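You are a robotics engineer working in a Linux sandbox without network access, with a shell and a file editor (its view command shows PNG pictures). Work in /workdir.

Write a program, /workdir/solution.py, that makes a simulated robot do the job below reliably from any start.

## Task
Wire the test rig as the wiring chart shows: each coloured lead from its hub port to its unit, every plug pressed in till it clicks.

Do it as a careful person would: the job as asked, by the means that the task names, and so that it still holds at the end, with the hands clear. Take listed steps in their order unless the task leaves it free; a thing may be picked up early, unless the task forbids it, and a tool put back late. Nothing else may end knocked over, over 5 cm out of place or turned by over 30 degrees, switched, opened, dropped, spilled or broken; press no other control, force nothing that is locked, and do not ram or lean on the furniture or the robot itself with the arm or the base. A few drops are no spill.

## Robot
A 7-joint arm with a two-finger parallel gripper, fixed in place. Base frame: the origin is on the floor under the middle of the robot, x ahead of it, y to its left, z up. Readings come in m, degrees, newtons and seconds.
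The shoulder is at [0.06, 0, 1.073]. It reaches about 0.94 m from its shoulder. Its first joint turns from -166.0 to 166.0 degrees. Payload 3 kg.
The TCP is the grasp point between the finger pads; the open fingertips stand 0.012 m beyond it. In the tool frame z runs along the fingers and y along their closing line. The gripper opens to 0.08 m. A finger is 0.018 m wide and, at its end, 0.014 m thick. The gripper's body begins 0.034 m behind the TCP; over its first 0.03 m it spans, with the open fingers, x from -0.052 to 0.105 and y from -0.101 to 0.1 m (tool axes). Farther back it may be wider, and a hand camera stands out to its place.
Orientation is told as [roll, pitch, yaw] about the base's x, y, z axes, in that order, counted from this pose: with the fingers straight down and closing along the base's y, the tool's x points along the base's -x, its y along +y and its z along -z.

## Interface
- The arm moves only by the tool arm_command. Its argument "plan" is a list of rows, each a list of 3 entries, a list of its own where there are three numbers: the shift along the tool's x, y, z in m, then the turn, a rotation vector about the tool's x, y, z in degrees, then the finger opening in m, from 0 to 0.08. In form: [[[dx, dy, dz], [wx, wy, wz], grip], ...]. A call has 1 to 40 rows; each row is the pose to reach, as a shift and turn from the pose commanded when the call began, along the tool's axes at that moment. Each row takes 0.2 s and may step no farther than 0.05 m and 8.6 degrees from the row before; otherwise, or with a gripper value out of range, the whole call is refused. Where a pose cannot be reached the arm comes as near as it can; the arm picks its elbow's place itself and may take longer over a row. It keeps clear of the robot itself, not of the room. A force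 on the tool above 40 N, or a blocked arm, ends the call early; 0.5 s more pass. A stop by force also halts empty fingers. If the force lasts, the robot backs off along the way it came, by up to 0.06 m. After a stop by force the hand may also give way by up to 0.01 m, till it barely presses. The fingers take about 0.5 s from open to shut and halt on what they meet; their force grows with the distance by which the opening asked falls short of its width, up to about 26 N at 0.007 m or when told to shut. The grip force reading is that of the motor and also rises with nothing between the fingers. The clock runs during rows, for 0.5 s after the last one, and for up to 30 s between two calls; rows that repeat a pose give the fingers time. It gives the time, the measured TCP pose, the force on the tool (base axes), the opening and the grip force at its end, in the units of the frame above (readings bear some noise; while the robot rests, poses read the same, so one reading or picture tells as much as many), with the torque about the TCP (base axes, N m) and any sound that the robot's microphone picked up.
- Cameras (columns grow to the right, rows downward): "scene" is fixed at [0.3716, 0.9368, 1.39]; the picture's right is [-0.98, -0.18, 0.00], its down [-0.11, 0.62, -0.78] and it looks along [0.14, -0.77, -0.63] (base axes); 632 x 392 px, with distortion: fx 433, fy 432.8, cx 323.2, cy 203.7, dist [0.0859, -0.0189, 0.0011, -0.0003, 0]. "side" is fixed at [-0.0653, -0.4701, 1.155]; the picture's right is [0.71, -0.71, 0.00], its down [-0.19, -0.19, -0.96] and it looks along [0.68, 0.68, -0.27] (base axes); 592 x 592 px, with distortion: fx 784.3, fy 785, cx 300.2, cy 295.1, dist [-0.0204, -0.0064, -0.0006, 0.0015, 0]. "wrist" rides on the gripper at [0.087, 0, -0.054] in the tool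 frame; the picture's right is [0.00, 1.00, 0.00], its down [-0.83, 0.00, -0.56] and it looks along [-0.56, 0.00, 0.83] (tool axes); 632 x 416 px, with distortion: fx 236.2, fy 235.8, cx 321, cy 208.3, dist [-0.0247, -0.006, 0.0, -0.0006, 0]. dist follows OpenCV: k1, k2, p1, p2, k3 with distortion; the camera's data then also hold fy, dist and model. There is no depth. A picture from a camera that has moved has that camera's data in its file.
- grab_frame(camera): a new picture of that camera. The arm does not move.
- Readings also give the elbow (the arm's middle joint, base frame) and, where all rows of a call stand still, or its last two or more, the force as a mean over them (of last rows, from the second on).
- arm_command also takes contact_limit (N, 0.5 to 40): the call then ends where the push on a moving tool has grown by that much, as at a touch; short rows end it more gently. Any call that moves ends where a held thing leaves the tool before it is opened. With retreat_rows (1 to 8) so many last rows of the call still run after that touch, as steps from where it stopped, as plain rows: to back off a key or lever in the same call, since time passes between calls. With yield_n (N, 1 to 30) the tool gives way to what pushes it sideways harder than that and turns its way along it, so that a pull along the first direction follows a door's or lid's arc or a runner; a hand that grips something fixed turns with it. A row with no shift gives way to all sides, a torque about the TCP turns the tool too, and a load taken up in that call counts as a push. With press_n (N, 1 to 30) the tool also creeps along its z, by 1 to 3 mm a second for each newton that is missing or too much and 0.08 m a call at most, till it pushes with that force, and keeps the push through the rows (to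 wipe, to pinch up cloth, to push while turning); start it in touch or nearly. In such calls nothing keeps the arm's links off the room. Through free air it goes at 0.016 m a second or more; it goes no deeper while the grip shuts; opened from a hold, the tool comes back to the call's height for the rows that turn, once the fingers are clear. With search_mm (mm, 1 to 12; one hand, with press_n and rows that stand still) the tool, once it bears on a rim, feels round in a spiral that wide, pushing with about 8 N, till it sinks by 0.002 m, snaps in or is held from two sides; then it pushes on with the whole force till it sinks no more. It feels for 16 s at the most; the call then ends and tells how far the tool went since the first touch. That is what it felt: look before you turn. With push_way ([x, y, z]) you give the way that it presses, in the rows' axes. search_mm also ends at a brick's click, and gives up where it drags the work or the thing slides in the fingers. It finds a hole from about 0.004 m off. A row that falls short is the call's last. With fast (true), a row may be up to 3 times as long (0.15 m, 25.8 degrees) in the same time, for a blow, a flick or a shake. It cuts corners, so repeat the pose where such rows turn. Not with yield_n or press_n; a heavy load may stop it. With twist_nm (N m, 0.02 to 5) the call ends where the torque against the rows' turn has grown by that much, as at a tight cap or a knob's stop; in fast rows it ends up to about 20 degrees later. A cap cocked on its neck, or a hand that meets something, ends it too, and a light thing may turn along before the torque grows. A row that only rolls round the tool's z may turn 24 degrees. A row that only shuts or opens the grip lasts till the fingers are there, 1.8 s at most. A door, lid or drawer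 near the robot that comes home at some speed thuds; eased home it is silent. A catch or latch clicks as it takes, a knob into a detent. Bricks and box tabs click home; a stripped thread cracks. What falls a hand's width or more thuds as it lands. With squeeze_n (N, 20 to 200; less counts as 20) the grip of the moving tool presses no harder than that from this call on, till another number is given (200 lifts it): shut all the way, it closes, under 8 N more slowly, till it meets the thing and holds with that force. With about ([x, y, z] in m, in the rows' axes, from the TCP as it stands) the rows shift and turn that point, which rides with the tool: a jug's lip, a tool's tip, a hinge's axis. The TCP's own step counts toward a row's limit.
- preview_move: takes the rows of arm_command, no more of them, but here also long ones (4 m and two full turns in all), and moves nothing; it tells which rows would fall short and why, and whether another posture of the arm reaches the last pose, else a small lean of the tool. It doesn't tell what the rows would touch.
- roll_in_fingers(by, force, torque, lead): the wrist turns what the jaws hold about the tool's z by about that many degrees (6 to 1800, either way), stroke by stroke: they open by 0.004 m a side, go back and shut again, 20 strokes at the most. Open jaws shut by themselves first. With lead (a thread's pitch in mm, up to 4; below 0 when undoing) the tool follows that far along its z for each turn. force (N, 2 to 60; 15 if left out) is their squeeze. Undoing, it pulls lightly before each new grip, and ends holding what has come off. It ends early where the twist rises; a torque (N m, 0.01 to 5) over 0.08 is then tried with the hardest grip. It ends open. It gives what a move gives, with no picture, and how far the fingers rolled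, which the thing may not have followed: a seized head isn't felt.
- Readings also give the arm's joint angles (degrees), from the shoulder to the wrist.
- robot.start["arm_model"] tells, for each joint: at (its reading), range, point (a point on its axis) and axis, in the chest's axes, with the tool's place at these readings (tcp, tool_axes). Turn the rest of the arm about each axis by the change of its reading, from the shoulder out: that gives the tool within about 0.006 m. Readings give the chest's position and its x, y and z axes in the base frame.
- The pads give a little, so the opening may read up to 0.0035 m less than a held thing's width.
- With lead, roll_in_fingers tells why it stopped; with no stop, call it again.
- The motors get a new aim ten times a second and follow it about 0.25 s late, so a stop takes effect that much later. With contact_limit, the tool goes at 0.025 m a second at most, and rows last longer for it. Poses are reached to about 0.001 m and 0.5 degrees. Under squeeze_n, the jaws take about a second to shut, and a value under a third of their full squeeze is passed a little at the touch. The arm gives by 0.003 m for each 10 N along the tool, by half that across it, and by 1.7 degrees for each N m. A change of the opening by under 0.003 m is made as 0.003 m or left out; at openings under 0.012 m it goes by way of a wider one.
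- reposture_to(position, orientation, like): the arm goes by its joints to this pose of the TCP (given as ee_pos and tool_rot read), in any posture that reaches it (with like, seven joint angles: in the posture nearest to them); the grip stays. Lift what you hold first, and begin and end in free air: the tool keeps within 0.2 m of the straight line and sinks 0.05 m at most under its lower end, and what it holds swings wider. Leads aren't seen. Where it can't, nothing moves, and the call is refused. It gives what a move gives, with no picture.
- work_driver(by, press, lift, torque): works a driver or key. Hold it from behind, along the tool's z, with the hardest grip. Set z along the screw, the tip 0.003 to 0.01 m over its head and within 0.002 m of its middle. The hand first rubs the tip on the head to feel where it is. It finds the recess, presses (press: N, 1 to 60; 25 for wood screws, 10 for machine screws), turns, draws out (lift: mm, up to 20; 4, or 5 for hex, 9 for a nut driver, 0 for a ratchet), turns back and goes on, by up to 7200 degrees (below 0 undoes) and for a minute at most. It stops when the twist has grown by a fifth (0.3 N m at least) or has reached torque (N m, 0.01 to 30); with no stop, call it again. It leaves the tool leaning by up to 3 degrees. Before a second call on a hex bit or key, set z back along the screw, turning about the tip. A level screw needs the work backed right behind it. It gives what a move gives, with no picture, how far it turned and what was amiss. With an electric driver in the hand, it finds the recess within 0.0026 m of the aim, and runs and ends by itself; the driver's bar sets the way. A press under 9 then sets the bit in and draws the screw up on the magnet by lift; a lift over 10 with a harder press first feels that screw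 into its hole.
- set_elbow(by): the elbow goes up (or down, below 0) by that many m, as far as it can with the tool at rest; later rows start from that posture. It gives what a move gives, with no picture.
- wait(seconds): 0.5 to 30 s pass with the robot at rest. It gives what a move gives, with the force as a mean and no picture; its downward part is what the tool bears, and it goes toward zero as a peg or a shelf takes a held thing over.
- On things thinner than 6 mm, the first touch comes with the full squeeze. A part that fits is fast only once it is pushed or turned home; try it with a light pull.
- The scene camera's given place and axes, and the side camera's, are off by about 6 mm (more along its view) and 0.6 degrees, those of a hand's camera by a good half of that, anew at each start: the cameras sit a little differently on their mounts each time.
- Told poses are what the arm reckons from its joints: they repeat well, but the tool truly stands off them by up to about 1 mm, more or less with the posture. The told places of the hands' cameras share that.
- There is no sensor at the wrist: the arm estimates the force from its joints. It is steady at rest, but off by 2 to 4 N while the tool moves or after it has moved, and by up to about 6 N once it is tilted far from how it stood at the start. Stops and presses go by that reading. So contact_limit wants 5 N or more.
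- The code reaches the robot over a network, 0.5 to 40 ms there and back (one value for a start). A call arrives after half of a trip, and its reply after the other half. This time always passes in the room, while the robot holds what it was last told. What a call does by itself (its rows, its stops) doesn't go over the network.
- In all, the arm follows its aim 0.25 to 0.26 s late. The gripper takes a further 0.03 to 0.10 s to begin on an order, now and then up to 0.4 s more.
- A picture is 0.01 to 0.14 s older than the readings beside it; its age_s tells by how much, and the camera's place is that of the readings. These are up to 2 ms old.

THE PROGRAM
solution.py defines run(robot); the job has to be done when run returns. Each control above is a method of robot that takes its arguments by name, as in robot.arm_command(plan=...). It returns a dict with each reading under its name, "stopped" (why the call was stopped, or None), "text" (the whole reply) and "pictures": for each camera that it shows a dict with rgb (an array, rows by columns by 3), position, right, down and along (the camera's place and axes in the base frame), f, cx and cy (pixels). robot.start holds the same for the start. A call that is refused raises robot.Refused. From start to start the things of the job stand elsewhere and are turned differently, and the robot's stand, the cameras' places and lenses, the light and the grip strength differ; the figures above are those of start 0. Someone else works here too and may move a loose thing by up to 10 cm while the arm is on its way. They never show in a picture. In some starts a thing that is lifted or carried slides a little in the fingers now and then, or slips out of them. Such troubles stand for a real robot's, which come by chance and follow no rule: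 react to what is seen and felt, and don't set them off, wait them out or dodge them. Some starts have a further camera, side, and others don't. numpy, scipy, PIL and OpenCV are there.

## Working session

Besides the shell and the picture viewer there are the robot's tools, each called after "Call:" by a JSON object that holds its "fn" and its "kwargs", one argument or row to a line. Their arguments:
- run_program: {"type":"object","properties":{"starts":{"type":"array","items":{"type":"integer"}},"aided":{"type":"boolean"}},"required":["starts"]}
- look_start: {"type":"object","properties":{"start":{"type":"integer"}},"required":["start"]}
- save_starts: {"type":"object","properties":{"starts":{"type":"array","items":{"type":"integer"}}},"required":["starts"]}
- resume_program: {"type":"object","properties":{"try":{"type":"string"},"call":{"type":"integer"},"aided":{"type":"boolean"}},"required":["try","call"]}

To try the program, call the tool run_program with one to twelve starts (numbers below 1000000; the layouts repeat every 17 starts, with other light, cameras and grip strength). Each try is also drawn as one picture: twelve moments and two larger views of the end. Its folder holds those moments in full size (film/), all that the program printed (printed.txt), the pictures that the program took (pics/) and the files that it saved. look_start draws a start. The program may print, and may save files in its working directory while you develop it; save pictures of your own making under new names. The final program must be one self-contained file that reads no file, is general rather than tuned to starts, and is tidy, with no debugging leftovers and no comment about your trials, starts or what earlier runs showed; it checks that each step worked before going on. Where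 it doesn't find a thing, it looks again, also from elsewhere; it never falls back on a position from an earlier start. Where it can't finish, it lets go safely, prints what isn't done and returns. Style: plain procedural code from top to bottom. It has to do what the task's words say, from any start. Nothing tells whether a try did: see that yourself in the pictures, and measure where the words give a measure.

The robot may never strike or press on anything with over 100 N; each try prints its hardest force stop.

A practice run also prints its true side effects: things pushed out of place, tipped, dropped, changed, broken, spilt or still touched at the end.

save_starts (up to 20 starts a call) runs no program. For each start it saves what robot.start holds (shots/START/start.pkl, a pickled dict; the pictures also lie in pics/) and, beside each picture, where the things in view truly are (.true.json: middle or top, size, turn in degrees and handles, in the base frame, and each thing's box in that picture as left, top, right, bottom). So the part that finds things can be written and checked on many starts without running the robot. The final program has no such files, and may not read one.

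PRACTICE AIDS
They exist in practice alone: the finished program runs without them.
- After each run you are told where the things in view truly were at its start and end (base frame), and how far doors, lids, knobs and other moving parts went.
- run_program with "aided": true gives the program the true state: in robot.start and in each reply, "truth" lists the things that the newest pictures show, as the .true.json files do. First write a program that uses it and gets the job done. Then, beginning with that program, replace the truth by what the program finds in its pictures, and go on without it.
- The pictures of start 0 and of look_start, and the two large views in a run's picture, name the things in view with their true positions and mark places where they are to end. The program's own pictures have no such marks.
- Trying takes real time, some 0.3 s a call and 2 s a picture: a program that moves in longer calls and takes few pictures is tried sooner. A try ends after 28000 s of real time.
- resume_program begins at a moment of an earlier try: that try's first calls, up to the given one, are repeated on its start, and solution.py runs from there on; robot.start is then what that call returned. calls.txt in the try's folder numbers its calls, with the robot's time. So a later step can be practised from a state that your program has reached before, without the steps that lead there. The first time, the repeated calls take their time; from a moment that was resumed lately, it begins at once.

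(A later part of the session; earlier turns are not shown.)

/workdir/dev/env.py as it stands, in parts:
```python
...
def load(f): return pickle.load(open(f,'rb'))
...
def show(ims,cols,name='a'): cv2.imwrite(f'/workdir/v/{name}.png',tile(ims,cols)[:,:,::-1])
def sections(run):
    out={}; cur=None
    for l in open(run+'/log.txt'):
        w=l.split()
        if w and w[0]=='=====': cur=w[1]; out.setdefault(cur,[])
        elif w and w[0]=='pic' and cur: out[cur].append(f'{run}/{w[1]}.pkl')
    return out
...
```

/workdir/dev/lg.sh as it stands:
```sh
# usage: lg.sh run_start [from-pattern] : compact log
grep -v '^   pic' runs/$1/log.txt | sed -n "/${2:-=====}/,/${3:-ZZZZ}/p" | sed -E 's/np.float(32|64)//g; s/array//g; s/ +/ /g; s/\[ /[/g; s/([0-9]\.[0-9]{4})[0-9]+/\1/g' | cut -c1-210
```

```bash
cd /workdir && sh dev/lg.sh 018_start14 blue7_14 ENTERED | sed -n '/wiped/,$p' | cut -c1-150 | head -24; echo; sh dev/lg.sh 018_start34 yellow8_354 felt | sed -n '/wiped/,$p' | cut -c1-150; echo;  sh dev/lg.sh 018_start21 yellow8_328 yellow8_39 | grep -E 'true|lean|held' | cut -c1-150; echo; sh dev/lg.sh 018_start34 red0_271 red0_306 | grep -E 'true|lean|held|^plug' | cut -c1-150; echo; sh dev/lg.sh 018_start34 green2_166 ENTERED | grep -E 'true|held|^plug' | cut -c1-150;  echo; sh dev/lg.sh 018_start16 yellow8_358 ENTERED | grep -E 'true|held|^plug' | cut -c1-150;
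```

```text
 true wiped blue rig [-0.0592 0.0005 0.0167] tool [-0.003 -0. 0.0132] yaw -90 tilt 1
 . 57.5 [-0.0662 -0.0001 0.0443] [-0.2, -27.9, 6.3] F [1.1 0.8 0.1] w 0.0163 28.1 q [55, 41, -19, 105, -15, 12, 51] 
 . 59.2 [0.0022 0.0016 0.0366] [0.4, -28.2, 6.0] F [0.5 0.2 4.7] w 0.0163 28.2 q [46, 50, -14, 89, -12, 17, 44] 
 . 60.1 [0.0026 0.0014 0.0365] [0.4, -28.2, 6.0] F [0.6 1.6 4.9] w 0.0163 28.2 q [46, 50, -14, 89, -12, 17, 44] 
lean 0.003 depth -3.669 [0.6 1.6 4.9] [-0.13 -0.07 0.19] set()
felt -3.669
 . 60.8 [0.0023 -0. 0.0407] [0.2, -28.0, 6.0] F [0.6 0.5 0.8] w 0.0163 28.3 q [46, 49, -14, 89, -12, 17, 44] 
 . 62.4 [-0.0554 0.0002 0.0572] [0.2, -28.0, 6.1] F [1.4 -0.4 0.6] w 0.0163 27.6 q [53, 41, -18, 103, -14, 13, 49] 
track 26 [-0.7236 1.2339 0.0573]
 true carried blue rig [-0.0456 -0.0011 0.0467] tool [-0.0032 -0.0001 0.0136] yaw -90 tilt 1
 . 64.0 [-0.0553 -0.0002 0.0276] [0.2, -28.0, 6.0] F [1. 0.5 0.5] w 0.0163 27.8 q [53, 45, -19, 102, -14, 11, 50] 
 . 65.3 [-0.0553 -0.0002 0.0276] [0.2, -28.0, 6.0] F [0.9 0.5 0.5] w 0.017 4.9 q [53, 45, -19, 102, -14, 11, 50] 
 . 67.0 [-0.0677 -0.0003 0.03 ] [0.2, -28.0, 6.0] F [2.7 0.4 0.4] w 0.017 4.3 q [55, 43, -20, 105, -15, 10, 51] 
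 . 67.9 [-0.0677 -0.0004 0.0299] [0.2, -28.0, 6.0] F [2.2 0.4 0.4] w 0.0163 28.2 q [55, 43, -20, 105, -15, 10, 51] 
 true wiped blue rig [-0.0586 -0.0007 0.0197] tool [-0.0033 -0.0003 0.0133] yaw -90 tilt 1
 . 69.2 [-0.0665 -0.0002 0.0484] [0.2, -28.0, 6.0] F [0.6 0. 0.1] w 0.0163 28.0 q [55, 41, -20, 105, -15, 12, 51] 
 . 71.0 [0.003 -0.0001 0.0378] [0.2, -28.0, 6.0] F [0.5 0.6 1.6] w 0.0163 27.5 q [47, 50, -14, 89, -12, 17, 44] 
 . 71.9 [0.0025 -0.0001 0.0349] [0.2, -28.0, 6.0] F [-0.4 1.2 2.2] w 0.0163 27.6 q [47, 50, -14, 89, -12, 17, 44] 
lean 0.003 depth 1.6 [-0.4 1.2 2.2] [-0.18 0.04 0.01] set()
 . 72.8 [0.0025 0. 0.0334] [0.2, -28.1, 6.0] F [1.2 1. 4.5] w 0.0163 28.0 q [47, 50, -14, 89, -12, 17, 44] 
lean 0.003 depth 3.1 [1.2 1. 4.5] [-0.29 -0.01 0.15] set()
 . 73.7 [0.0025 0. 0.0334] [0.2, -28.2, 6.0] F [0.3 0.4 7.6] w 0.0163 28.0 q [47, 50, -14, 89, -12, 17, 45] 
lean 0.003 depth 3.1 [0.3 0.4 7.6] [-0.32 -0.04 0.15] set()
felt 3.1

 true wiped yellow rig [-0.0559 -0.0522 0.0182] tool [-0.0019 -0.0003 0.014 ] yaw -90 tilt 1
 . 398.8 [-0.0627 -0.0517 0.0481] [-0.1, -27.8, -20.9] F [0.1 -1.8 -1.7] w 0.0143 36.5 q [55, 26, -5, 121, -48, 32, 113] 
 . 400.5 [0.0044 -0.0519 0.0393] [0.0, -28.0, -21.0] F [-1.1 -1.2 8.1] w 0.0143 35.8 q [50, 30, -7, 116, -47, 29, 107] 
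 . 401.4 [0.0047 -0.0519 0.0389] [0.0, -28.0, -20.9] F [-1.4 -1.1 7.9] w 0.0143 36.1 q [50, 30, -7, 116, -48, 29, 107] 
lean 0.003 depth -2.9701 [-1.4 -1.1 7.9] [-0.11 0.02 -0.01] {'snap'}
felt -2.9701

held {'colour': 'yellow', 'side': 1, 'pivot': ([-0.0052, 0. , 0.0081]), 'angle': (44.8619), 'length': (0.0323)}
 true picked yellow rig [-0.112 -0.2854 -0.0317] tool [0.0019 -0.0003 0.0133] yaw -165 tilt 90
 true carried yellow rig [-0.0373 -0.0521 0.0453] tool [0.0016 -0.0002 0.0135] yaw -90 tilt 18
 true wiped yellow rig [-0.0575 -0.0531 0.0193] tool [-0.0006 -0.0005 0.0145] yaw -90 tilt 3
lean 0.003 depth -3.5181 [0.1 -1.4 4.6] [0.1 0.14 0.11] {'snap'}
 true carried yellow rig [-0.0442 -0.0517 0.0493] tool [-0.0016 -0. 0.0144] yaw -90 tilt 3
 true wiped yellow rig [-0.0553 -0.0519 0.0233] tool [-0.0028 -0.0001 0.0151] yaw -90 tilt 11
lean 0.003 depth 1.6 [0.1 -0.5 0.2] [0.23 -0.03 0.07] {'snap'}
lean 0.003 depth 4.3 [0.1 -0.3 0.6] [0.21 0.05 0.09] {'snap'}
lean 0.003 depth 4.5 [-0.8 -2. 6.4] [0.17 -0.03 0.07] {'snap'}

plug red [-0.1476 0.0868 -0.0286] [-0.77 -0.03 -0.64] roll -0.32 cost -0.1 err [-1.1 -0.3 -0.8] -1 88
plug red [-0.1476 0.0869 -0.0284] [-0.77 -0.03 -0.64] roll -0.25 cost -0.0 err [-1.1 -0.3 -0.6] -1 84
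held {'colour': 'red', 'side': 1, 'pivot': ([0.0002, 0. , 0.0028]), 'angle': (45.1563), 'length': (0.0290)}
 true picked red rig [-0.1473 0.0862 -0.0278] tool [0.0043 -0.0004 0.0064] yaw 193 tilt 51
 true carried red rig [-0.0336 0.1044 0.0342] tool [0.0035 0.0003 0.0174] yaw 182 tilt 28
 true wiped red rig [-0.0507 0.1044 0.0072] tool [0.0013 0.0004 0.0196] yaw 181 tilt 13
lean 0.003 depth -8.3956 [2.6 -0.3 5.7] [0.24 -0.03 0.15] {'snap'}

plug green [-0.1229 0.0672 -0.0231] [-0.58 -0.43 -0.69] roll 0.48 cost 4.5 err [0.6 0.4 -1.3] -2 69
plug green [-0.1234 0.0671 -0.0217] [-0.61 -0.44 -0.66] roll 0.44 cost 4.9 err [0.1 0.5 0.1] -1 63
held {'colour': 'green', 'side': 1, 'pivot': ([-0.0062, 0. , 0.0092]), 'angle': (45.0793), 'length': (0.0322)}
 true picked green rig [-0.1242 0.066 -0.0228] tool [-0.0007 -0.0007 0.0151] yaw -85 tilt 50
 true carried green rig [-0.0377 -0.0006 0.0432] tool [0.0005 -0.0008 0.0158] yaw -91 tilt 53
 true wiped green rig [-0.0516 -0.0005 0.0192] tool [-0.0073 -0.0002 0.018 ] yaw -90 tilt 11

plug yellow [-0.2364 -0.2021 -0.0326] [0.15 0.99 0. ] roll 0.0 cost 1.2 err [-0.1 -0.9 -0.1] 0 0
plug yellow [-0.1929 -0.2087 -0.0323] [0.15 0.99 0. ] roll -0.0 cost 1.2 err [-0.2 -0.2 0.3] 0 0
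plug yellow [-0.1928 -0.2084 -0.0324] [0.15 0.99 0. ] roll -0.0 cost 1.2 err [-0.1 0.1 0.1] 0 0
held {'colour': 'yellow', 'side': 1, 'pivot': ([-0.0048, 0. , 0.0078]), 'angle': (44.9323), 'length': (0.0321)}
 true picked yellow rig [-0.1933 -0.2059 -0.0315] tool [0.0013 -0.0002 0.0129] yaw 170 tilt 90
 true carried yellow rig [-0.0374 -0.0534 0.0455] tool [0.0016 -0.0008 0.0139] yaw -92 tilt 17
 true wiped yellow rig [-0.0545 -0.0526 0.0195] tool [-0.0037 -0.0005 0.0151] yaw -92 tilt 9
 true carried yellow rig [-0.0417 -0.0528 0.0495] tool [-0.004 -0.0005 0.0149] yaw -92 tilt 9
 true wiped yellow rig [-0.0549 -0.0526 0.0235] tool [-0.0036 -0.0009 0.0145] yaw -92 tilt 9
 true missed yellow rig [0.0303 -0.0528 0.0275] tool [-0.0035 -0.0006 0.0151] yaw -92 tilt 9
```

```bash
cd /workdir && cat > /tmp/b.py <<'E'
exec(open('/workdir/dev/env.py').read())
ims=[]
for r,s in ((14,'blue7_14'),(34,'yellow8_354'),(21,'yellow8_328'),(16,'yellow8_358')):
    fs=[f for f in sections(f'/workdir/runs/018_start{r}')[s] if 'square' in f or 'insert' in f][:3]
    ims+=[(255*(load(f)['pic']['rgb'][:380,66:566]/255.)**0.7).astype(np.uint8) for f in fs]
show(ims,3)
E
python3 /tmp/b.py
```

```text
(no output)
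```

View /workdir/v/a.png

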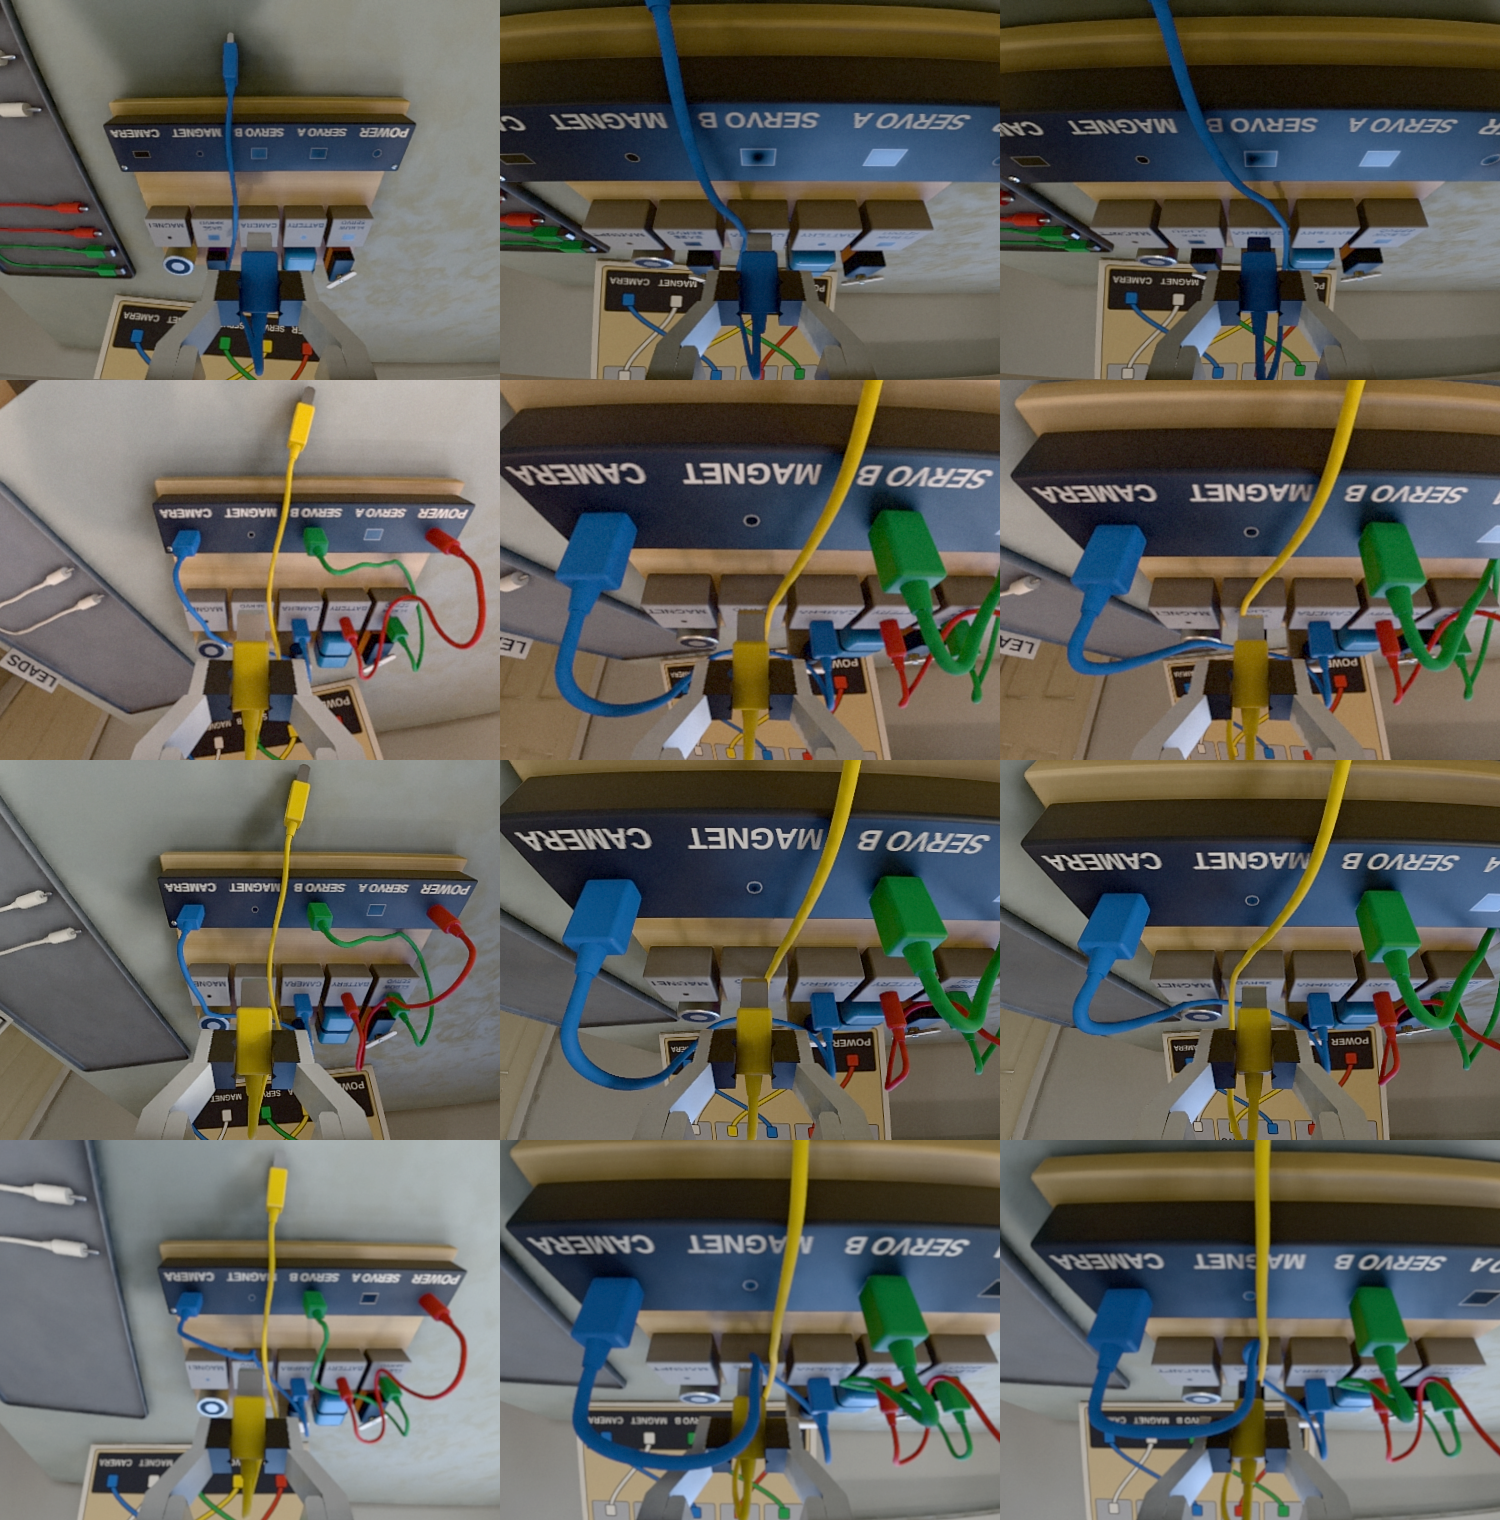

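```bash
cd /workdir && cat > dev/tilts.py <<'E'
import glob,re,sys,numpy as np
rows={}
num=lambda s:np.array([float(x) for x in re.findall(r'-?\d+\.?\d*(?:e-?\d+)?',s)])
for f in sorted(sum((glob.glob(f'runs/{p}*/log.txt') for p in sys.argv[1:]),[])):
    for l in open(f):
        if l.startswith('====='): sec=l.split()[1].split('_')[0]; first=True
        elif l.startswith('held'): piv=num(re.search(r"pivot': array\(\[([^\]]*)",l).group(1)); side=re.search(r"side': (\w+)",l).group(1); ang=float(re.search(r"angle': np.float64\(([-\d.]+)",l).group(1))
        elif l.startswith('   . '): g=float(re.search(r' w \S+ (\S+)',l).group(1))
        elif l.startswith('stance'): lean=l.split()[2]
        elif 'true carried' in l: c0=num(re.search(r'tool \[([^\]]*)',l).group(1)); t0=int(l.split()[-1])
        elif 'true wiped' in l and first and lean=='28':
            first=False
            c=num(re.search(r'tool \[([^\]]*)',l).group(1)); t=int(l.split()[-1])
            a=np.radians(28); off=-(c-piv)@[np.cos(a),0,-np.sin(a)]
            rows.setdefault(sec,[]).append((round(off*1000,1),t,int(g)))
for k,v in rows.items(): print(k,' '.join(f'{o}:{t}({g})' for o,t,g in sorted(v)))
E
python3 dev/tilts.py 016 018; sh dev/lg.sh 018_start14 green5_131 held | grep -v '^track\|^fit' | cut -c1-170 | sed -n '4,22p'; sh dev/lg.sh 018_start14 yellow8_404 yellow8_430 | tail -7 | cut -c1-200;  sh dev/lg.sh 018_start21 green2_184 'last look' | cut -c1-200
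```

```text
blue7 -0.7:1(27) -0.6:2(39) -0.5:1(29) -0.4:2(27) -0.2:7(41) 0.1:2(43) 0.3:1(26) 0.6:0(43) 0.6:2(38) 0.7:6(36) 1.0:0(40) 1.2:1(35) 4.0:9(44)
blue4 -0.4:0(40) 0.3:2(43) 0.4:1(36) 0.8:1(38) 0.9:2(42) 1.3:2(27) 1.6:1(42) 1.6:2(30) 1.7:0(36) 1.8:2(27) 2.2:4(25)
green5 -0.8:2(43) -0.5:4(42) -0.4:4(35) -0.1:0(27) -0.0:1(25) -0.0:2(37) 0.1:1(40) 0.1:5(40) 0.3:1(28) 0.4:4(29) 0.5:5(43) 0.9:1(37)
green2 -1.5:7(25) -0.5:4(43) -0.3:1(43) 0.6:1(30) 1.1:2(27) 1.2:3(38) 2.0:3(36) 2.0:5(42) 2.2:4(28) 2.5:7(40) 2.7:0(40) 5.1:11(36)
red6 -0.9:3(30) -0.8:3(27) -0.3:1(27) -0.2:1(40) -0.0:5(25) 0.2:1(43) 0.2:4(41) 0.3:1(36) 0.8:6(38) 0.9:4(43) 1.0:3(37) 2.0:4(43)
red0 -2.9:7(40) -2.7:9(37) -1.5:6(25) -1.1:1(43) -1.1:5(43) 0.2:1(27) 0.7:6(36) 1.1:4(27) 1.6:1(37) 1.6:2(43) 2.1:1(41) 2.2:4(30) 6.9:13(36)
yellow8 -1.4:3(28) -1.1:3(27) -0.8:3(43) -0.6:4(29) -0.3:1(39) -0.2:1(36) 0.1:0(25) 0.2:3(38) 0.6:1(35) 1.0:4(40) 1.1:0(42) 1.4:3(44) 1.9:3(28) 2.5:9(43)
yellow1 -0.4:5(26) 0.0:6(39) 0.6:0(42) 0.6:2(36) 0.7:4(43) 1.2:2(36) 1.4:3(28) 1.5:2(38) 2.1:4(40) 2.4:5(27) 2.5:4(44) 2.6:5(29)
white9 -0.6:4(41) -0.4:0(27) -0.2:1(27) 0.3:1(43) 0.4:2(42) 0.5:0(40) 0.7:1(26) 0.7:1(38) 0.7:1(44) 1.2:1(37) 1.4:1(35) 1.6:0(29)
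white3 -0.9:1(43) -0.6:2(27) -0.5:1(44) -0.4:4(39) -0.3:1(30) -0.2:0(42) 0.5:1(38) 0.5:2(28) 0.8:5(41) 1.2:1(37) 1.6:3(26) 2.0:3(35)
 . 141.6 [0.0554 -0.254 0.1236] [0.1, 10.0, 6.0] F [1.5 0.1 -0.5] w 0.0797 0.0 q [22, 54, -15, 57, 13, 79, 2] 
plug green [0.0839 -0.2394 -0.0219] [-0. 1. 0.03] roll 1.0 cost 6.8 err [-6.2 -1.9 10.5] -2 53
plug green [0.1245 -0.2404 -0.0197] [-0.01 1. 0.05] roll 0.99 cost 7.5 err [-9.7 -2.4 12.7] -3 25
 . 149.2 [0.0835 -0.2732 0.0119] [2.0, 46.6, -81.8] F [-0.6 0.9 2. ] w 0.024 0.0 q [7, 66, -6, 58, 57, 70, 59] 
last look [0.8103] [5.733 0.4035 0.1414] tool z [0.0145 0.7291 -0.6842] y [0.9997 0.0036 0.0251]
 . 153.1 [-0.0496 -0.2143 0.2515] [0.1, 18.1, -2.9] F [0.7 1.3 -0.7] w 0.0797 0.0 q [30, 31, -17, 76, 14, 90, 14] 
 . 159.7 [0.0141 -0.2387 0.124 ] [0.0, 10.1, 6.1] F [1.2 0.6 -0.2] w 0.0797 0.1 q [27, 44, -15, 75, 13, 72, 3] 
 . 161.0 [0.0556 -0.2528 0.1235] [-0.1, 10.1, 6.1] F [1.6 0. -0.1] w 0.0797 0.0 q [22, 54, -14, 57, 13, 79, 3] 
plug green [0.0849 -0.2389 -0.0235] [0.01 1. 0.01] roll 1.0 cost 6.7 err [-5.2 -1.5 8.9] -1 48
plug green [0.127 -0.2399 -0.0227] [0.03 1. 0. ] roll 1.0 cost 7.6 err [-7.2 -1.9 9.6] 0 0
 . 168.2 [0.0847 -0.2728 0.0109] [1.2, 45.6, -83.1] F [1.3 0.7 1.1] w 0.024 0.1 q [9, 66, -9, 58, 59, 70, 59] 
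last look [0.7983] [5.8467 -0.1761 0.023 ] tool z [0.0131 0.7163 -0.6977] y [0.9999 -0.0064 0.0122]
 . 172.1 [-0.0496 -0.2143 0.2514] [0.0, 17.8, -3.1] F [1.8 0.1 0.7] w 0.0794 0.1 q [31, 31, -18, 76, 14, 90, 14] 
 . 179.0 [0.0147 -0.2397 0.1239] [0.1, 9.9, 6.1] F [2.7 1.1 0.5] w 0.0794 0.1 q [28, 44, -18, 75, 15, 72, 2] 
 . 180.2 [0.0566 -0.254 0.125 ] [0.0, 9.9, 6.1] F [0.2 -0. 0.8] w 0.0794 0.1 q [23, 54, -17, 56, 15, 80, 2] 
plug green [0.1282 -0.2388 -0.0238] [-0.04 0.99 0.1 ] roll 0.99 cost 8.1 err [-5.2 -0.9 8.7] -6 59
plug green [0.0862 -0.238 -0.0251] [0. 1. 0.04] roll -0.15 cost 1.3 err [-3. -0.8 7.3] -2 1
 . 187.4 [0.0846 -0.2724 0.0104] [4.2, 47.2, -80.9] F [0.7 1.3 1. ] w 0.0237 0.1 q [8, 66, -8, 59, 60, 69, 57] 
last look [0.787] [3.3125 -0.776 0.0264] tool z [0.0363 0.7313 -0.681 ] y [0.9988 -0.0039 0.049 ]
held {'colour': 'yellow', 'side': 1, 'pivot': ([-0.0052, -0. , 0.0082]), 'angle': (45.0033), 'length': (0.0324)}
 true picked yellow rig [-0.1925 -0.2284 -0.0313] tool [0.0016 -0.0003 0.0132] yaw -181 tilt 90
 . 428.4 [-0.1926 -0.2436 0.0763] [-0.3, 45.0, -85.1] F [0.8 1.1 -0.6] w 0.0 20.2 q [36, 18, -28, 133, 72, 57, 37] 
NOT FOLLOWED stopped in row 7: the held thing left the tool; the commanded pose is now the measured one []
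 . 429.3 [-0.1927 -0.2439 0.0765] [-0.2, 45.1, -85.0] F [1.3 0.8 0.4] w 0.024 0.1 q [36, 18, -28, 133, 72, 57, 37] 
 . 430.9 [-0.1938 -0.2932 0.1377] [-0.2, 45.1, -85.1] F [1.7 1.2 0.4] w 0.024 0.1 q [33, 9, -32, 134, 60, 61, 43] 
===== yellow8_430
===== green2_184
 . 186.0 [-0.1434 0.135 0.1249] [-0.1, 10.1, -11.4] F [1.3 0.5 0.9] w 0.0797 0.1 q [48, 50, 15, 66, -2, 68, 71] 
 . 187.6 [-0.1438 -0.0066 0.124 ] [0.0, 10.0, -11.4] F [1. -0.5 0.3] w 0.0797 0.1 q [36, 25, 19, 108, 0, 51, 65] 
track 20 [0.0076 -0.5049 -0.0528]
fit green [-0.121 0.0558 -0.0205] [-0.582 -0.5242 -0.6217] 0.5418 0.8826 [0.9242 0.9306]
plug green [-0.1211 0.0555 -0.0207] [-0.56 -0.52 -0.65] roll 0.5 cost 4.6 err [0.7 0.1 -1. ] -1 57
 . 192.4 [-0.1287 0.0774 0.1312] [-30.6, 0.8, -0.4] F [1.2 -0.8 0.4] w 0.0235 0.0 q [60, 72, 8, 22, -21, 113, 61] 
NOT FOLLOWED None []
 . 193.1 [-0.1292 0.077 0.1334] [-30.7, 0.8, 0.1] F [2.1 0.1 0. ] w 0.0235 0.1 q [60, 72, 8, 21, -21, 113, 61] 
NOT FOLLOWED None []
 . 196.9 [-0.2177 -0.1567 0.3103] [-0.1, 0.1, 58.1] F [1.6 1.4 -0.4] w 0.0235 0.1 q [50, -18, 7, 133, 2, 64, -2] 
 . 200.6 [-0.1283 0.0779 0.0285] [-31.3, 0.7, 0.2] F [0.8 0.6 0.8] w 0.0235 0.0 q [65, 75, -9, 31, -5, 100, 60] 
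last look [0.8862] [-0.3595 -0.7959 0.1085] tool z [0.0959 -0.5137 -0.8526] y [-0.1775 0.834 -0.5225]
```

```bash
cd /workdir && ls && wc -l src/*.py dev/head.py && cat dev/head.py dev/build.sh && cat src/10_base.py src/20_arm.py
```

```text
dev
pics
runs
shots
solution.py
src
start0
v
  159 src/10_base.py
  166 src/20_arm.py
  267 src/30_rig.py
  160 src/40_plugs.py
   43 src/50_chart.py
  200 src/60_grasp.py
  241 src/70_insert.py
  163 src/90_run.py
   32 dev/head.py
 1431 total
import pickle as _pk, time as _time, sys as _sys
import numpy as _np
_np.set_printoptions(precision=4, suppress=True, linewidth=200)
_log=open('log.txt','w'); _N=[0]; _T0=_time.time()
def DBG(*a):
    print(*[round(float(x),4) if isinstance(x,(float,_np.floating)) else x for x in a],file=_log,flush=True)
def KEEP(job,picture):
    _N[0]+=1
    who=_sys._getframe(2).f_code.co_name
    name=f'k{_N[0]:03d}_{who}'
    DBG('   pic',name,'real',int(_time.time()-_T0))
    _pk.dump(dict(pic=picture,truth=job['reading'].get('truth'),job={k:v for k,v in job.items() if k not in ('robot','reading')}),open(name+'.pkl','wb'))
def TP(job,c,tag=''):
    T=[t for t in job['reading'].get('truth') or [] if t['name']==c+' plug']
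    if T:
        p,A=job['pose']; t=min(T,key=lambda t:_np.linalg.norm(t['centre']-p))
        DBG('   true',tag,c,'rig',to_rig(job['rig'],t['centre']),'tool',(t['centre']-p)@A,'yaw',round(t['yaw']-job['rig'][3]),'tilt',t['tilt'])
def VS(job,col,p,A,grasp):
    T=[t for t in job['reading'].get('truth') or [] if t['name']==col+' plug']
    c=p+A[:,2]*(PLUGS[col]['nose'][2]-RELIEF)/2
    out=['plug',col,to_rig(job['rig'],p),_np.round(A[:,2]@about_z(job['rig'][3]),2),'roll',round(A[2,1],2),'cost',grasp and round(grasp[0],1)]
    if T:
        t=min(T,key=lambda t:_np.linalg.norm(t['centre']-c))
        out+=['err',_np.round((c-t['centre'])*1000,1),round(_np.degrees(_np.arccos(abs(A[2,2])))-t['tilt']),round((_np.degrees(_np.arctan2(A[1,1],A[0,1]))-t['yaw']+90)%180-90)]
    DBG(*out)
def SCENE(job):
    for cam in ('scene','side'):
        if cam in job['robot'].start['pictures']:
            pic=job['robot'].grab_frame(camera=cam)['pictures'][cam]
            u,v=project(pic,from_rig(job['rig'],[-0.05,0,0.05])); h=int(0.22*pic['f']/_np.linalg.norm(pic['position']-job['rig'][:3]))
            M=_np.array([[1,0,h-u],[0,1,h-v]])*200/h
            cv2.imwrite(f"s{int(job['reading']['time_s']):04d}_{cam}.jpg",cv2.warpAffine(pic['rgb'][:,:,::-1],M,(400,400),flags=cv2.INTER_CUBIC))
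cd /workdir; cat dev/head.py src/*.py "$@" > solution.py; python3 -m pyflakes solution.py 2>/dev/null; python3 -c "import ast;ast.parse(open('solution.py').read())"
"""Wires the test rig as its chart shows."""
import cv2
import numpy as np
from scipy.optimize import least_squares
from scipy.spatial.transform import Rotation

DOWN = np.diag([-1.0, 1.0, -1.0])
UP = np.array([0.0, 0.0, 1.0])
SHOULDER = np.array([0.06, 0.0, 1.073])
EYE = np.array([0.087, 0.0, -0.054])
PAD_MIDDLE = np.array([0.0, 0.0, 0.003])
PAD_FACE, PAD_BACK, PAD_TIP = 0.009, 0.0096, 0.0105

# The rig's frame: origin in the middle of the sockets' plane, x from the hub to the units, y to the left.
COLUMNS = 0.052 * np.array([2, 1, 0, -1, -2])
HUB_X, UNIT_X = -0.079, 0.027
HUB_FRONT, HUB_BACK, HUB_END = -0.105, -0.061, 0.130
UNIT_FRONT, UNIT_BACK = -0.001, 0.044
BOARD_X, BOARD_Y, BOARD_Z, BENCH_Z = 0.115, 0.134, -0.028, -0.044
SOCKETS = np.array([[x, y, 0.0] for x in (HUB_X, UNIT_X) for y in COLUMNS])
USUAL_BENCH = 0.75

# The chart's frame: at the sockets' height under the middle of its hub row, x into its face, which leans back.
CHART_PADS = np.array([[x, 1.5 * y, z] for x, z in ((0.0, 0.0174), (0.0667, 0.1324)) for y in COLUMNS])
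CHART_FOOT, CHART_HALF, CHART_TOP, CHART_SLOPE = -0.035, 0.21, 0.225, 1.73

# A plug's frame: origin in the middle of its body, z along the nose, y across its wide side.
# hue is (log red/green, log green/blue); size and nose are extents along the plug's axes.
HALF_BODY, RELIEF = 0.013, 0.010
FULL_LEAN, WIPE_RANGE = 28, 62
PLUGS = {"blue": dict(hue=(-0.85, -0.5), size=(0.010, 0.017), nose=(0.0045, 0.012, 0.009), round=False),
         "green": dict(hue=(-1.05, 0.6), size=(0.013, 0.015), nose=(0.008, 0.0115, 0.013), round=False),
         "red": dict(hue=(1.15, 0.1), size=(0.012, 0.012), nose=(0.0055, 0.0055, 0.010), round=True),
         "yellow": dict(hue=(0.18, 1.35), size=(0.013, 0.015), nose=(0.008, 0.0115, 0.013), round=False),
         "white": dict(hue=(0.04, 0.06), size=(0.011, 0.011), nose=(0.0035, 0.0035, 0.014), round=True)}


# ---------------------------------------------------------------- geometry

def about_z(degrees):
    c, s = np.cos(np.radians(degrees)), np.sin(np.radians(degrees))
    return np.array([[c, -s, 0], [s, c, 0], [0, 0, 1]])


def about_y(degrees):
    c, s = np.cos(np.radians(degrees)), np.sin(np.radians(degrees))
    return np.array([[c, 0, s], [0, 1, 0], [-s, 0, c]])


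def turn(vector):
    return cv2.Rodrigues(np.asarray(vector, float))[0]


def unit(vector):
    return vector / (np.linalg.norm(vector, axis=-1, keepdims=True) + 1e-12)


def tool_axes(heading, lean=0.0):
    """Fingers down and tipped towards the heading by lean; the hand camera trails behind."""
    return about_z(heading) @ about_y(-lean) @ DOWN


def bearing(point):
    return np.degrees(np.arctan2(point[1] - SHOULDER[1], point[0] - SHOULDER[0]))


def from_rig(rig, points):
    return np.asarray(points, float) @ about_z(rig[3]).T + rig[:3]


def to_rig(rig, points):
    return (np.asarray(points, float) - rig[:3]) @ about_z(rig[3])


def camera_pose(picture, mount=None):
    """Place and axes of a camera, with the correction for how it sits on its mount."""
    mount = picture.get("mount", np.zeros(6)) if mount is None else mount
    axes = np.array([picture["right"], picture["down"], picture["along"]]).T
    return picture["position"] + axes @ mount[:3], axes @ turn(mount[3:])


def to_pixels(picture, seen):
    depth = np.maximum(seen[..., 2], 1e-3)
    x, y = np.clip(seen[..., 0] / depth, -1.7, 1.7), np.clip(seen[..., 1] / depth, -1.2, 1.2)
    k1, k2, p1, p2, k3 = picture.get("dist", np.zeros(5))
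    r = x * x + y * y
    scale = 1 + r * (k1 + r * (k2 + r * k3))
    u = x * scale + 2 * p1 * x * y + p2 * (r + 2 * x * x)
    v = y * scale + p1 * (r + 2 * y * y) + 2 * p2 * x * y
    return np.stack([picture["cx"] + picture["f"] * u, picture["cy"] + picture.get("fy", picture["f"]) * v], -1)


def project(picture, points, mount=None):
    place, axes = camera_pose(picture, mount)
    return to_pixels(picture, (np.asarray(points) - place) @ axes)


def rays(picture, pixels):
    matrix = np.array([[picture["f"], 0, picture["cx"]], [0, picture.get("fy", picture["f"]), picture["cy"]], [0, 0, 1]])
    flat = cv2.undistortPoints(np.asarray(pixels, float).reshape(-1, 1, 2), matrix,
                               np.asarray(picture.get("dist", np.zeros(5)), float)).reshape(-1, 2)
    place, axes = camera_pose(picture)
    return place, unit(np.c_[flat, np.ones(len(flat))] @ axes.T)


def on_level(picture, pixels, height):
    place, ways = rays(picture, pixels)
    return place + ways * ((height - place[2]) / np.minimum(ways[:, 2:], -1e-3))


def sample(image, pixels, how=cv2.INTER_LINEAR):
    return cv2.remap(image, np.asarray(pixels, np.float32), None, how)


def level_grid(frame, xs, ys, z=0.0):
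    """Points of a level grid in a rig-like frame; rows run along its x and columns along its y."""
    x, y = np.meshgrid(xs, ys, indexing="ij")
    return from_rig(frame, np.stack([x, y, np.full_like(x, z)], -1))


def log_colours(picture, dark=8):
    return np.log(cv2.GaussianBlur(picture["rgb"].astype(np.float32), (0, 0), 0.7) + dark)


def box_corners(low, high):
    return np.array([[x, y, z] for x in (low[0], high[0]) for y in (low[1], high[1]) for z in (low[2], high[2])])


def finger_parts(opening):
    """Corners of the convex pieces of both fingers, in the tool frame."""
    inner = opening / 2
    tip = box_corners((-0.009, inner, -0.0065), (0.009, inner + 0.0145, 0.012))
    shank = np.r_[box_corners((-0.009, inner + 0.008, -0.006), (0.009, inner + 0.016, -0.006)),
                  box_corners((-0.0105, inner + 0.014, -0.045), (0.0105, inner + 0.028, -0.026))]
    return [part * [1, side, 1] for side in (1, -1) for part in (tip, shank)]


def clear_of_hand(picture, margin=1):
    """1 where the picture shows the room and 0 where it shows the gripper."""
    mask = np.ones(picture["rgb"].shape[:2], np.uint8)
    if "tool" in picture:
        place, axes = picture["tool"]
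        for part in finger_parts(picture["opening"]):
            hull = cv2.convexHull(np.round(project(picture, part @ axes.T + place) * 16).astype(np.int32))
            cv2.fillConvexPoly(mask, hull, 0, shift=4)
        mask[int(0.91 * len(mask)):] = 0
        mask = cv2.erode(mask, np.ones((2 * margin + 1,) * 2, np.uint8))
    return mask.astype(np.float32)


def fine_peak(scores):
    """Index of the greatest score, to a fraction of a step, and that score."""
    top = np.unravel_index(scores.argmax(), scores.shape)
    fine = np.array(top, float)
    for axis, index in enumerate(top):
        if 0 < index < scores.shape[axis] - 1:
            low, mid, high = (scores[top[:axis] + (index + k,) + top[axis + 1:]] for k in (-1, 0, 1))
            fine[axis] += 0.5 * (low - high) / min(low - 2 * mid + high, -1e-9)
    return fine, scores[top]


# ---------------------------------------------------------------- moving the arm

def measured_pose(reading):
    return np.array(reading["ee_pos"]), Rotation.from_euler("xyz", reading["tool_rot"], degrees=True).as_matrix() @ DOWN


def stretch(place, axes):
    """Distance from the shoulder to the wrist that a tool pose needs; the straight arm makes 0.719 m."""
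    offset = SHOULDER - (place - 0.207 * axes[:, 2])
    along = offset @ axes[:, 2]
    return np.hypot(along, np.linalg.norm(offset - along * axes[:, 2]) - 0.088)


def wrist_state(place, axes):
    """The last joint's angle at a pose with the elbow up, and the elbow's distance from the tool's axis, where the wrist flips."""
    joint = place - 0.207 * axes[:, 2]
    wrist = joint - 0.088 * about_z(bearing(joint))[:, 0]
    for _ in range(4):
        span, along = min(np.linalg.norm(wrist - SHOULDER), 0.719), unit(wrist - SHOULDER)
        bend = np.arccos(min((span ** 2 + 0.3928 ** 2 - 0.3266 ** 2) / (2 * span * 0.3928), 1)) + 0.2116
        elbow = wrist + 0.384 * (unit(UP - along * along[2]) * np.sin(bend) - along * np.cos(bend))
        offset = (elbow - joint) @ axes * [1, 1, 0]
        wrist = joint + 0.088 * axes @ unit(offset)
    return (np.degrees(np.arctan2(-offset[1], offset[0])) + 210) % 360 - 210, np.linalg.norm(offset)


def listen(job, reading):
    job["sounds"] |= {sound for sound in ("snap", "pop") if sound in str(reading.get("heard", ""))}


def note_reading(job, reading, aim=None):
    """Keeps the newest reading, its sounds, whether the arm followed, and the pose from which the next rows count."""
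    pose = measured_pose(reading)
    followed = (aim is not None and not reading["stopped"] and np.linalg.norm(aim[0] - pose[0]) < 0.025
                and angle_between(aim[1], pose[1]) < 3)
    job.update(reading=reading, pose=pose, followed=followed, aim=aim if followed else pose)
    listen(job, reading)
    DBG('   .', reading['time_s'], to_rig(job['rig'], pose[0]), reading['tool_rot'], 'F', np.round(np.array(reading.get('mean force', reading['contact_force'])) @ about_z(job['rig'][3]), 1), 'w', reading['gripper_width'], reading['grasp_force'], 'q', [int(a) for a in reading['joint angles']], reading.get('heard', ''))
    DBG('NOT FOLLOWED', reading['stopped'], [l for l in reading['text'].split('\n') if l.split(':')[0] not in reading]) if aim is not None and not followed else 0


def command(job, control, aim, **arguments):
    """Calls one of the robot's controls. A refusal counts as a move that the arm didn't follow."""
    try:
        note_reading(job, control(**arguments), aim)
    except job["robot"].Refused:
        DBG('! refused', _sys.exc_info()[1])
        job["followed"] = False
    return job["reading"]


def send(job, poses, grip=None, **options):
    """Runs poses of the base frame as the rows of one call."""
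    job["grip"] = job["grip"] if grip is None else float(np.clip(grip, 0, 0.08))
    place, axes = job["aim"]
    plan = [[((p - place) @ axes).tolist(), Rotation.from_matrix(axes.T @ a).as_rotvec(degrees=True).tolist(), job["grip"]]
            for p, a in poses]
    return command(job, job["robot"].arm_command, poses[-1], plan=plan, **options)


def move_through(job, waypoints, grip=None, speed=0.15, spin=40.0, **options):
    """Goes through (place, axes) waypoints with a soft start and end. Tells whether it got there unstopped."""
    poses = [job["aim"]]
    for place, axes in waypoints:
        poses.append((np.array(place, float), poses[-1][1] if axes is None else axes))
    turns = [Rotation.from_matrix(a[1].T @ b[1]).as_rotvec() for a, b in zip(poses, poses[1:])]
    spans = [max(np.linalg.norm(b[0] - a[0]) / speed, np.degrees(np.linalg.norm(w)) / spin, 1e-4)
             for a, b, w in zip(poses, poses[1:], turns)]
    ends = np.cumsum(spans)
    count = int(np.ceil(ends[-1] / 0.2))
    rows = []
    for moment in ends[-1] * (1 - np.cos(np.pi * np.arange(1, count + 1) / count)) / 2:
        k = min(int(np.searchsorted(ends, moment)), len(spans) - 1)
        share = 1 - (ends[k] - moment) / spans[k]
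        rows.append((poses[k][0] + share * (poses[k + 1][0] - poses[k][0]), poses[k][1] @ turn(share * turns[k])))
    while rows:
        start = job["aim"]
        batch = rows[:40]
        far = [k for k, row in enumerate(batch) if angle_between(start[1], row[1]) > 160]
        batch = batch[:far[0]] if far else batch
        rows = rows[len(batch):]
        long_rows = any(np.linalg.norm(a[0] - b[0]) > 0.048 or angle_between(a[1], b[1]) > 8.0
                        for a, b in zip([start] + batch, batch))
        send(job, batch, grip, **(dict(options, fast=True) if long_rows else options))
        if not job["followed"]:
            return False
    return True


def move(job, place, axes=None, **options):
    return move_through(job, [(place, axes)], **options)


def settle(job):
    """In free air: takes out the drift between the pose from which the rows count and the measured one."""
    (aim, aim_axes), (place, axes) = job["aim"], job["pose"]
    job["aim"] = aim + 0.7 * (place - aim), axes if angle_between(aim_axes, axes) > 0.6 else aim_axes


def raise_elbow(job):
    """Brings the elbow back over the line from the shoulder to the hand, from where it drifts off."""
    sideways = about_z(bearing(job["pose"][0]))[:, 1]
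    if abs((job["reading"]["elbow"] - SHOULDER) @ sideways) > 0.07:
        command(job, job["robot"].set_elbow, job["aim"], by=0.3)
        DBG('! elbow')


def wrist_heading(place, axes, last_joint):
    """The tool's heading, counted within the turn that goes with that angle of the last joint."""
    lowest = bearing(place) - last_joint - 180
    return lowest + (np.degrees(np.arctan2(-axes[0, 1], axes[1, 1])) - lowest) % 360


def route(job, place, axes, height):
    """Waypoints that rise to a height, cross over and come down at a pose. The wrist turns upright, the way that it can."""
    start, end = (np.r_[point[:2], max(point[2], height)] for point in (job["aim"][0], place))
    headings = wrist_heading(*job["aim"], job["reading"]["joint angles"][6]), wrist_heading(place, axes, wrist_state(place, axes)[0])
    between = [(start + share * (end - start), tool_axes(headings[0] + share * (headings[1] - headings[0])))
               for share in (0.2, 0.5, 0.8) if abs(headings[1] - headings[0]) > 20]
    return [(start, None)] + between + [(end, axes), (place, axes)]


def travel(job, place, axes, grip=None):
    """Takes the empty hand to a pose, by way of a fresh posture if the arm gets stuck at its joints' limits."""
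    if not move_through(job, route(job, place, axes, job["rig"][2] + 0.16), grip, speed=0.22, spin=50):
        move(job, job["aim"][0] - 0.12 * job["aim"][1][:, 2])
        way = bearing(job["aim"][0])
        rest = SHOULDER + about_z(way) @ [0.45, 0, 0.03]
        command(job, job["robot"].reposture_to, None, position=rest.tolist(), orientation=[0, 0, way], like=[way, -5, 0, 120, 0, 60, 0])
        move_through(job, route(job, place, axes, job["rig"][2] + 0.16), grip, speed=0.22, spin=50)
    settle(job)
    return job["followed"]


def angle_between(axes, other):
    return np.degrees(np.arccos(np.clip((np.trace(axes.T @ other) - 1) / 2, -1, 1)))


def set_grip(job, opening):
    return send(job, [job["aim"]], opening)["gripper_width"]


def look(job, camera="wrist"):
    reading = job["robot"].grab_frame(camera=camera)
    listen(job, reading)
    picture = dict(reading["pictures"][camera])
    if camera == "wrist":
        picture.update(mount=job["mount"], tool=job["pose"], opening=job["reading"]["gripper_width"])
    KEEP(job, picture)
    return picture


def within_reach(place, axes):
    while stretch(place, axes) > 0.70:
        place = place - 0.01 * about_z(bearing(place))[:, 0]
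    return place, axes


def view(job, target, heading, lean, height, back):
    """Takes a picture, with empty open fingers, from that high over the target and that far behind it."""
    axes = tool_axes(heading, lean)
    place = target + UP * height - about_z(heading)[:, 0] * back - axes @ EYE
    travel(job, *within_reach(place, axes), 0.08)
    return look(job)
```

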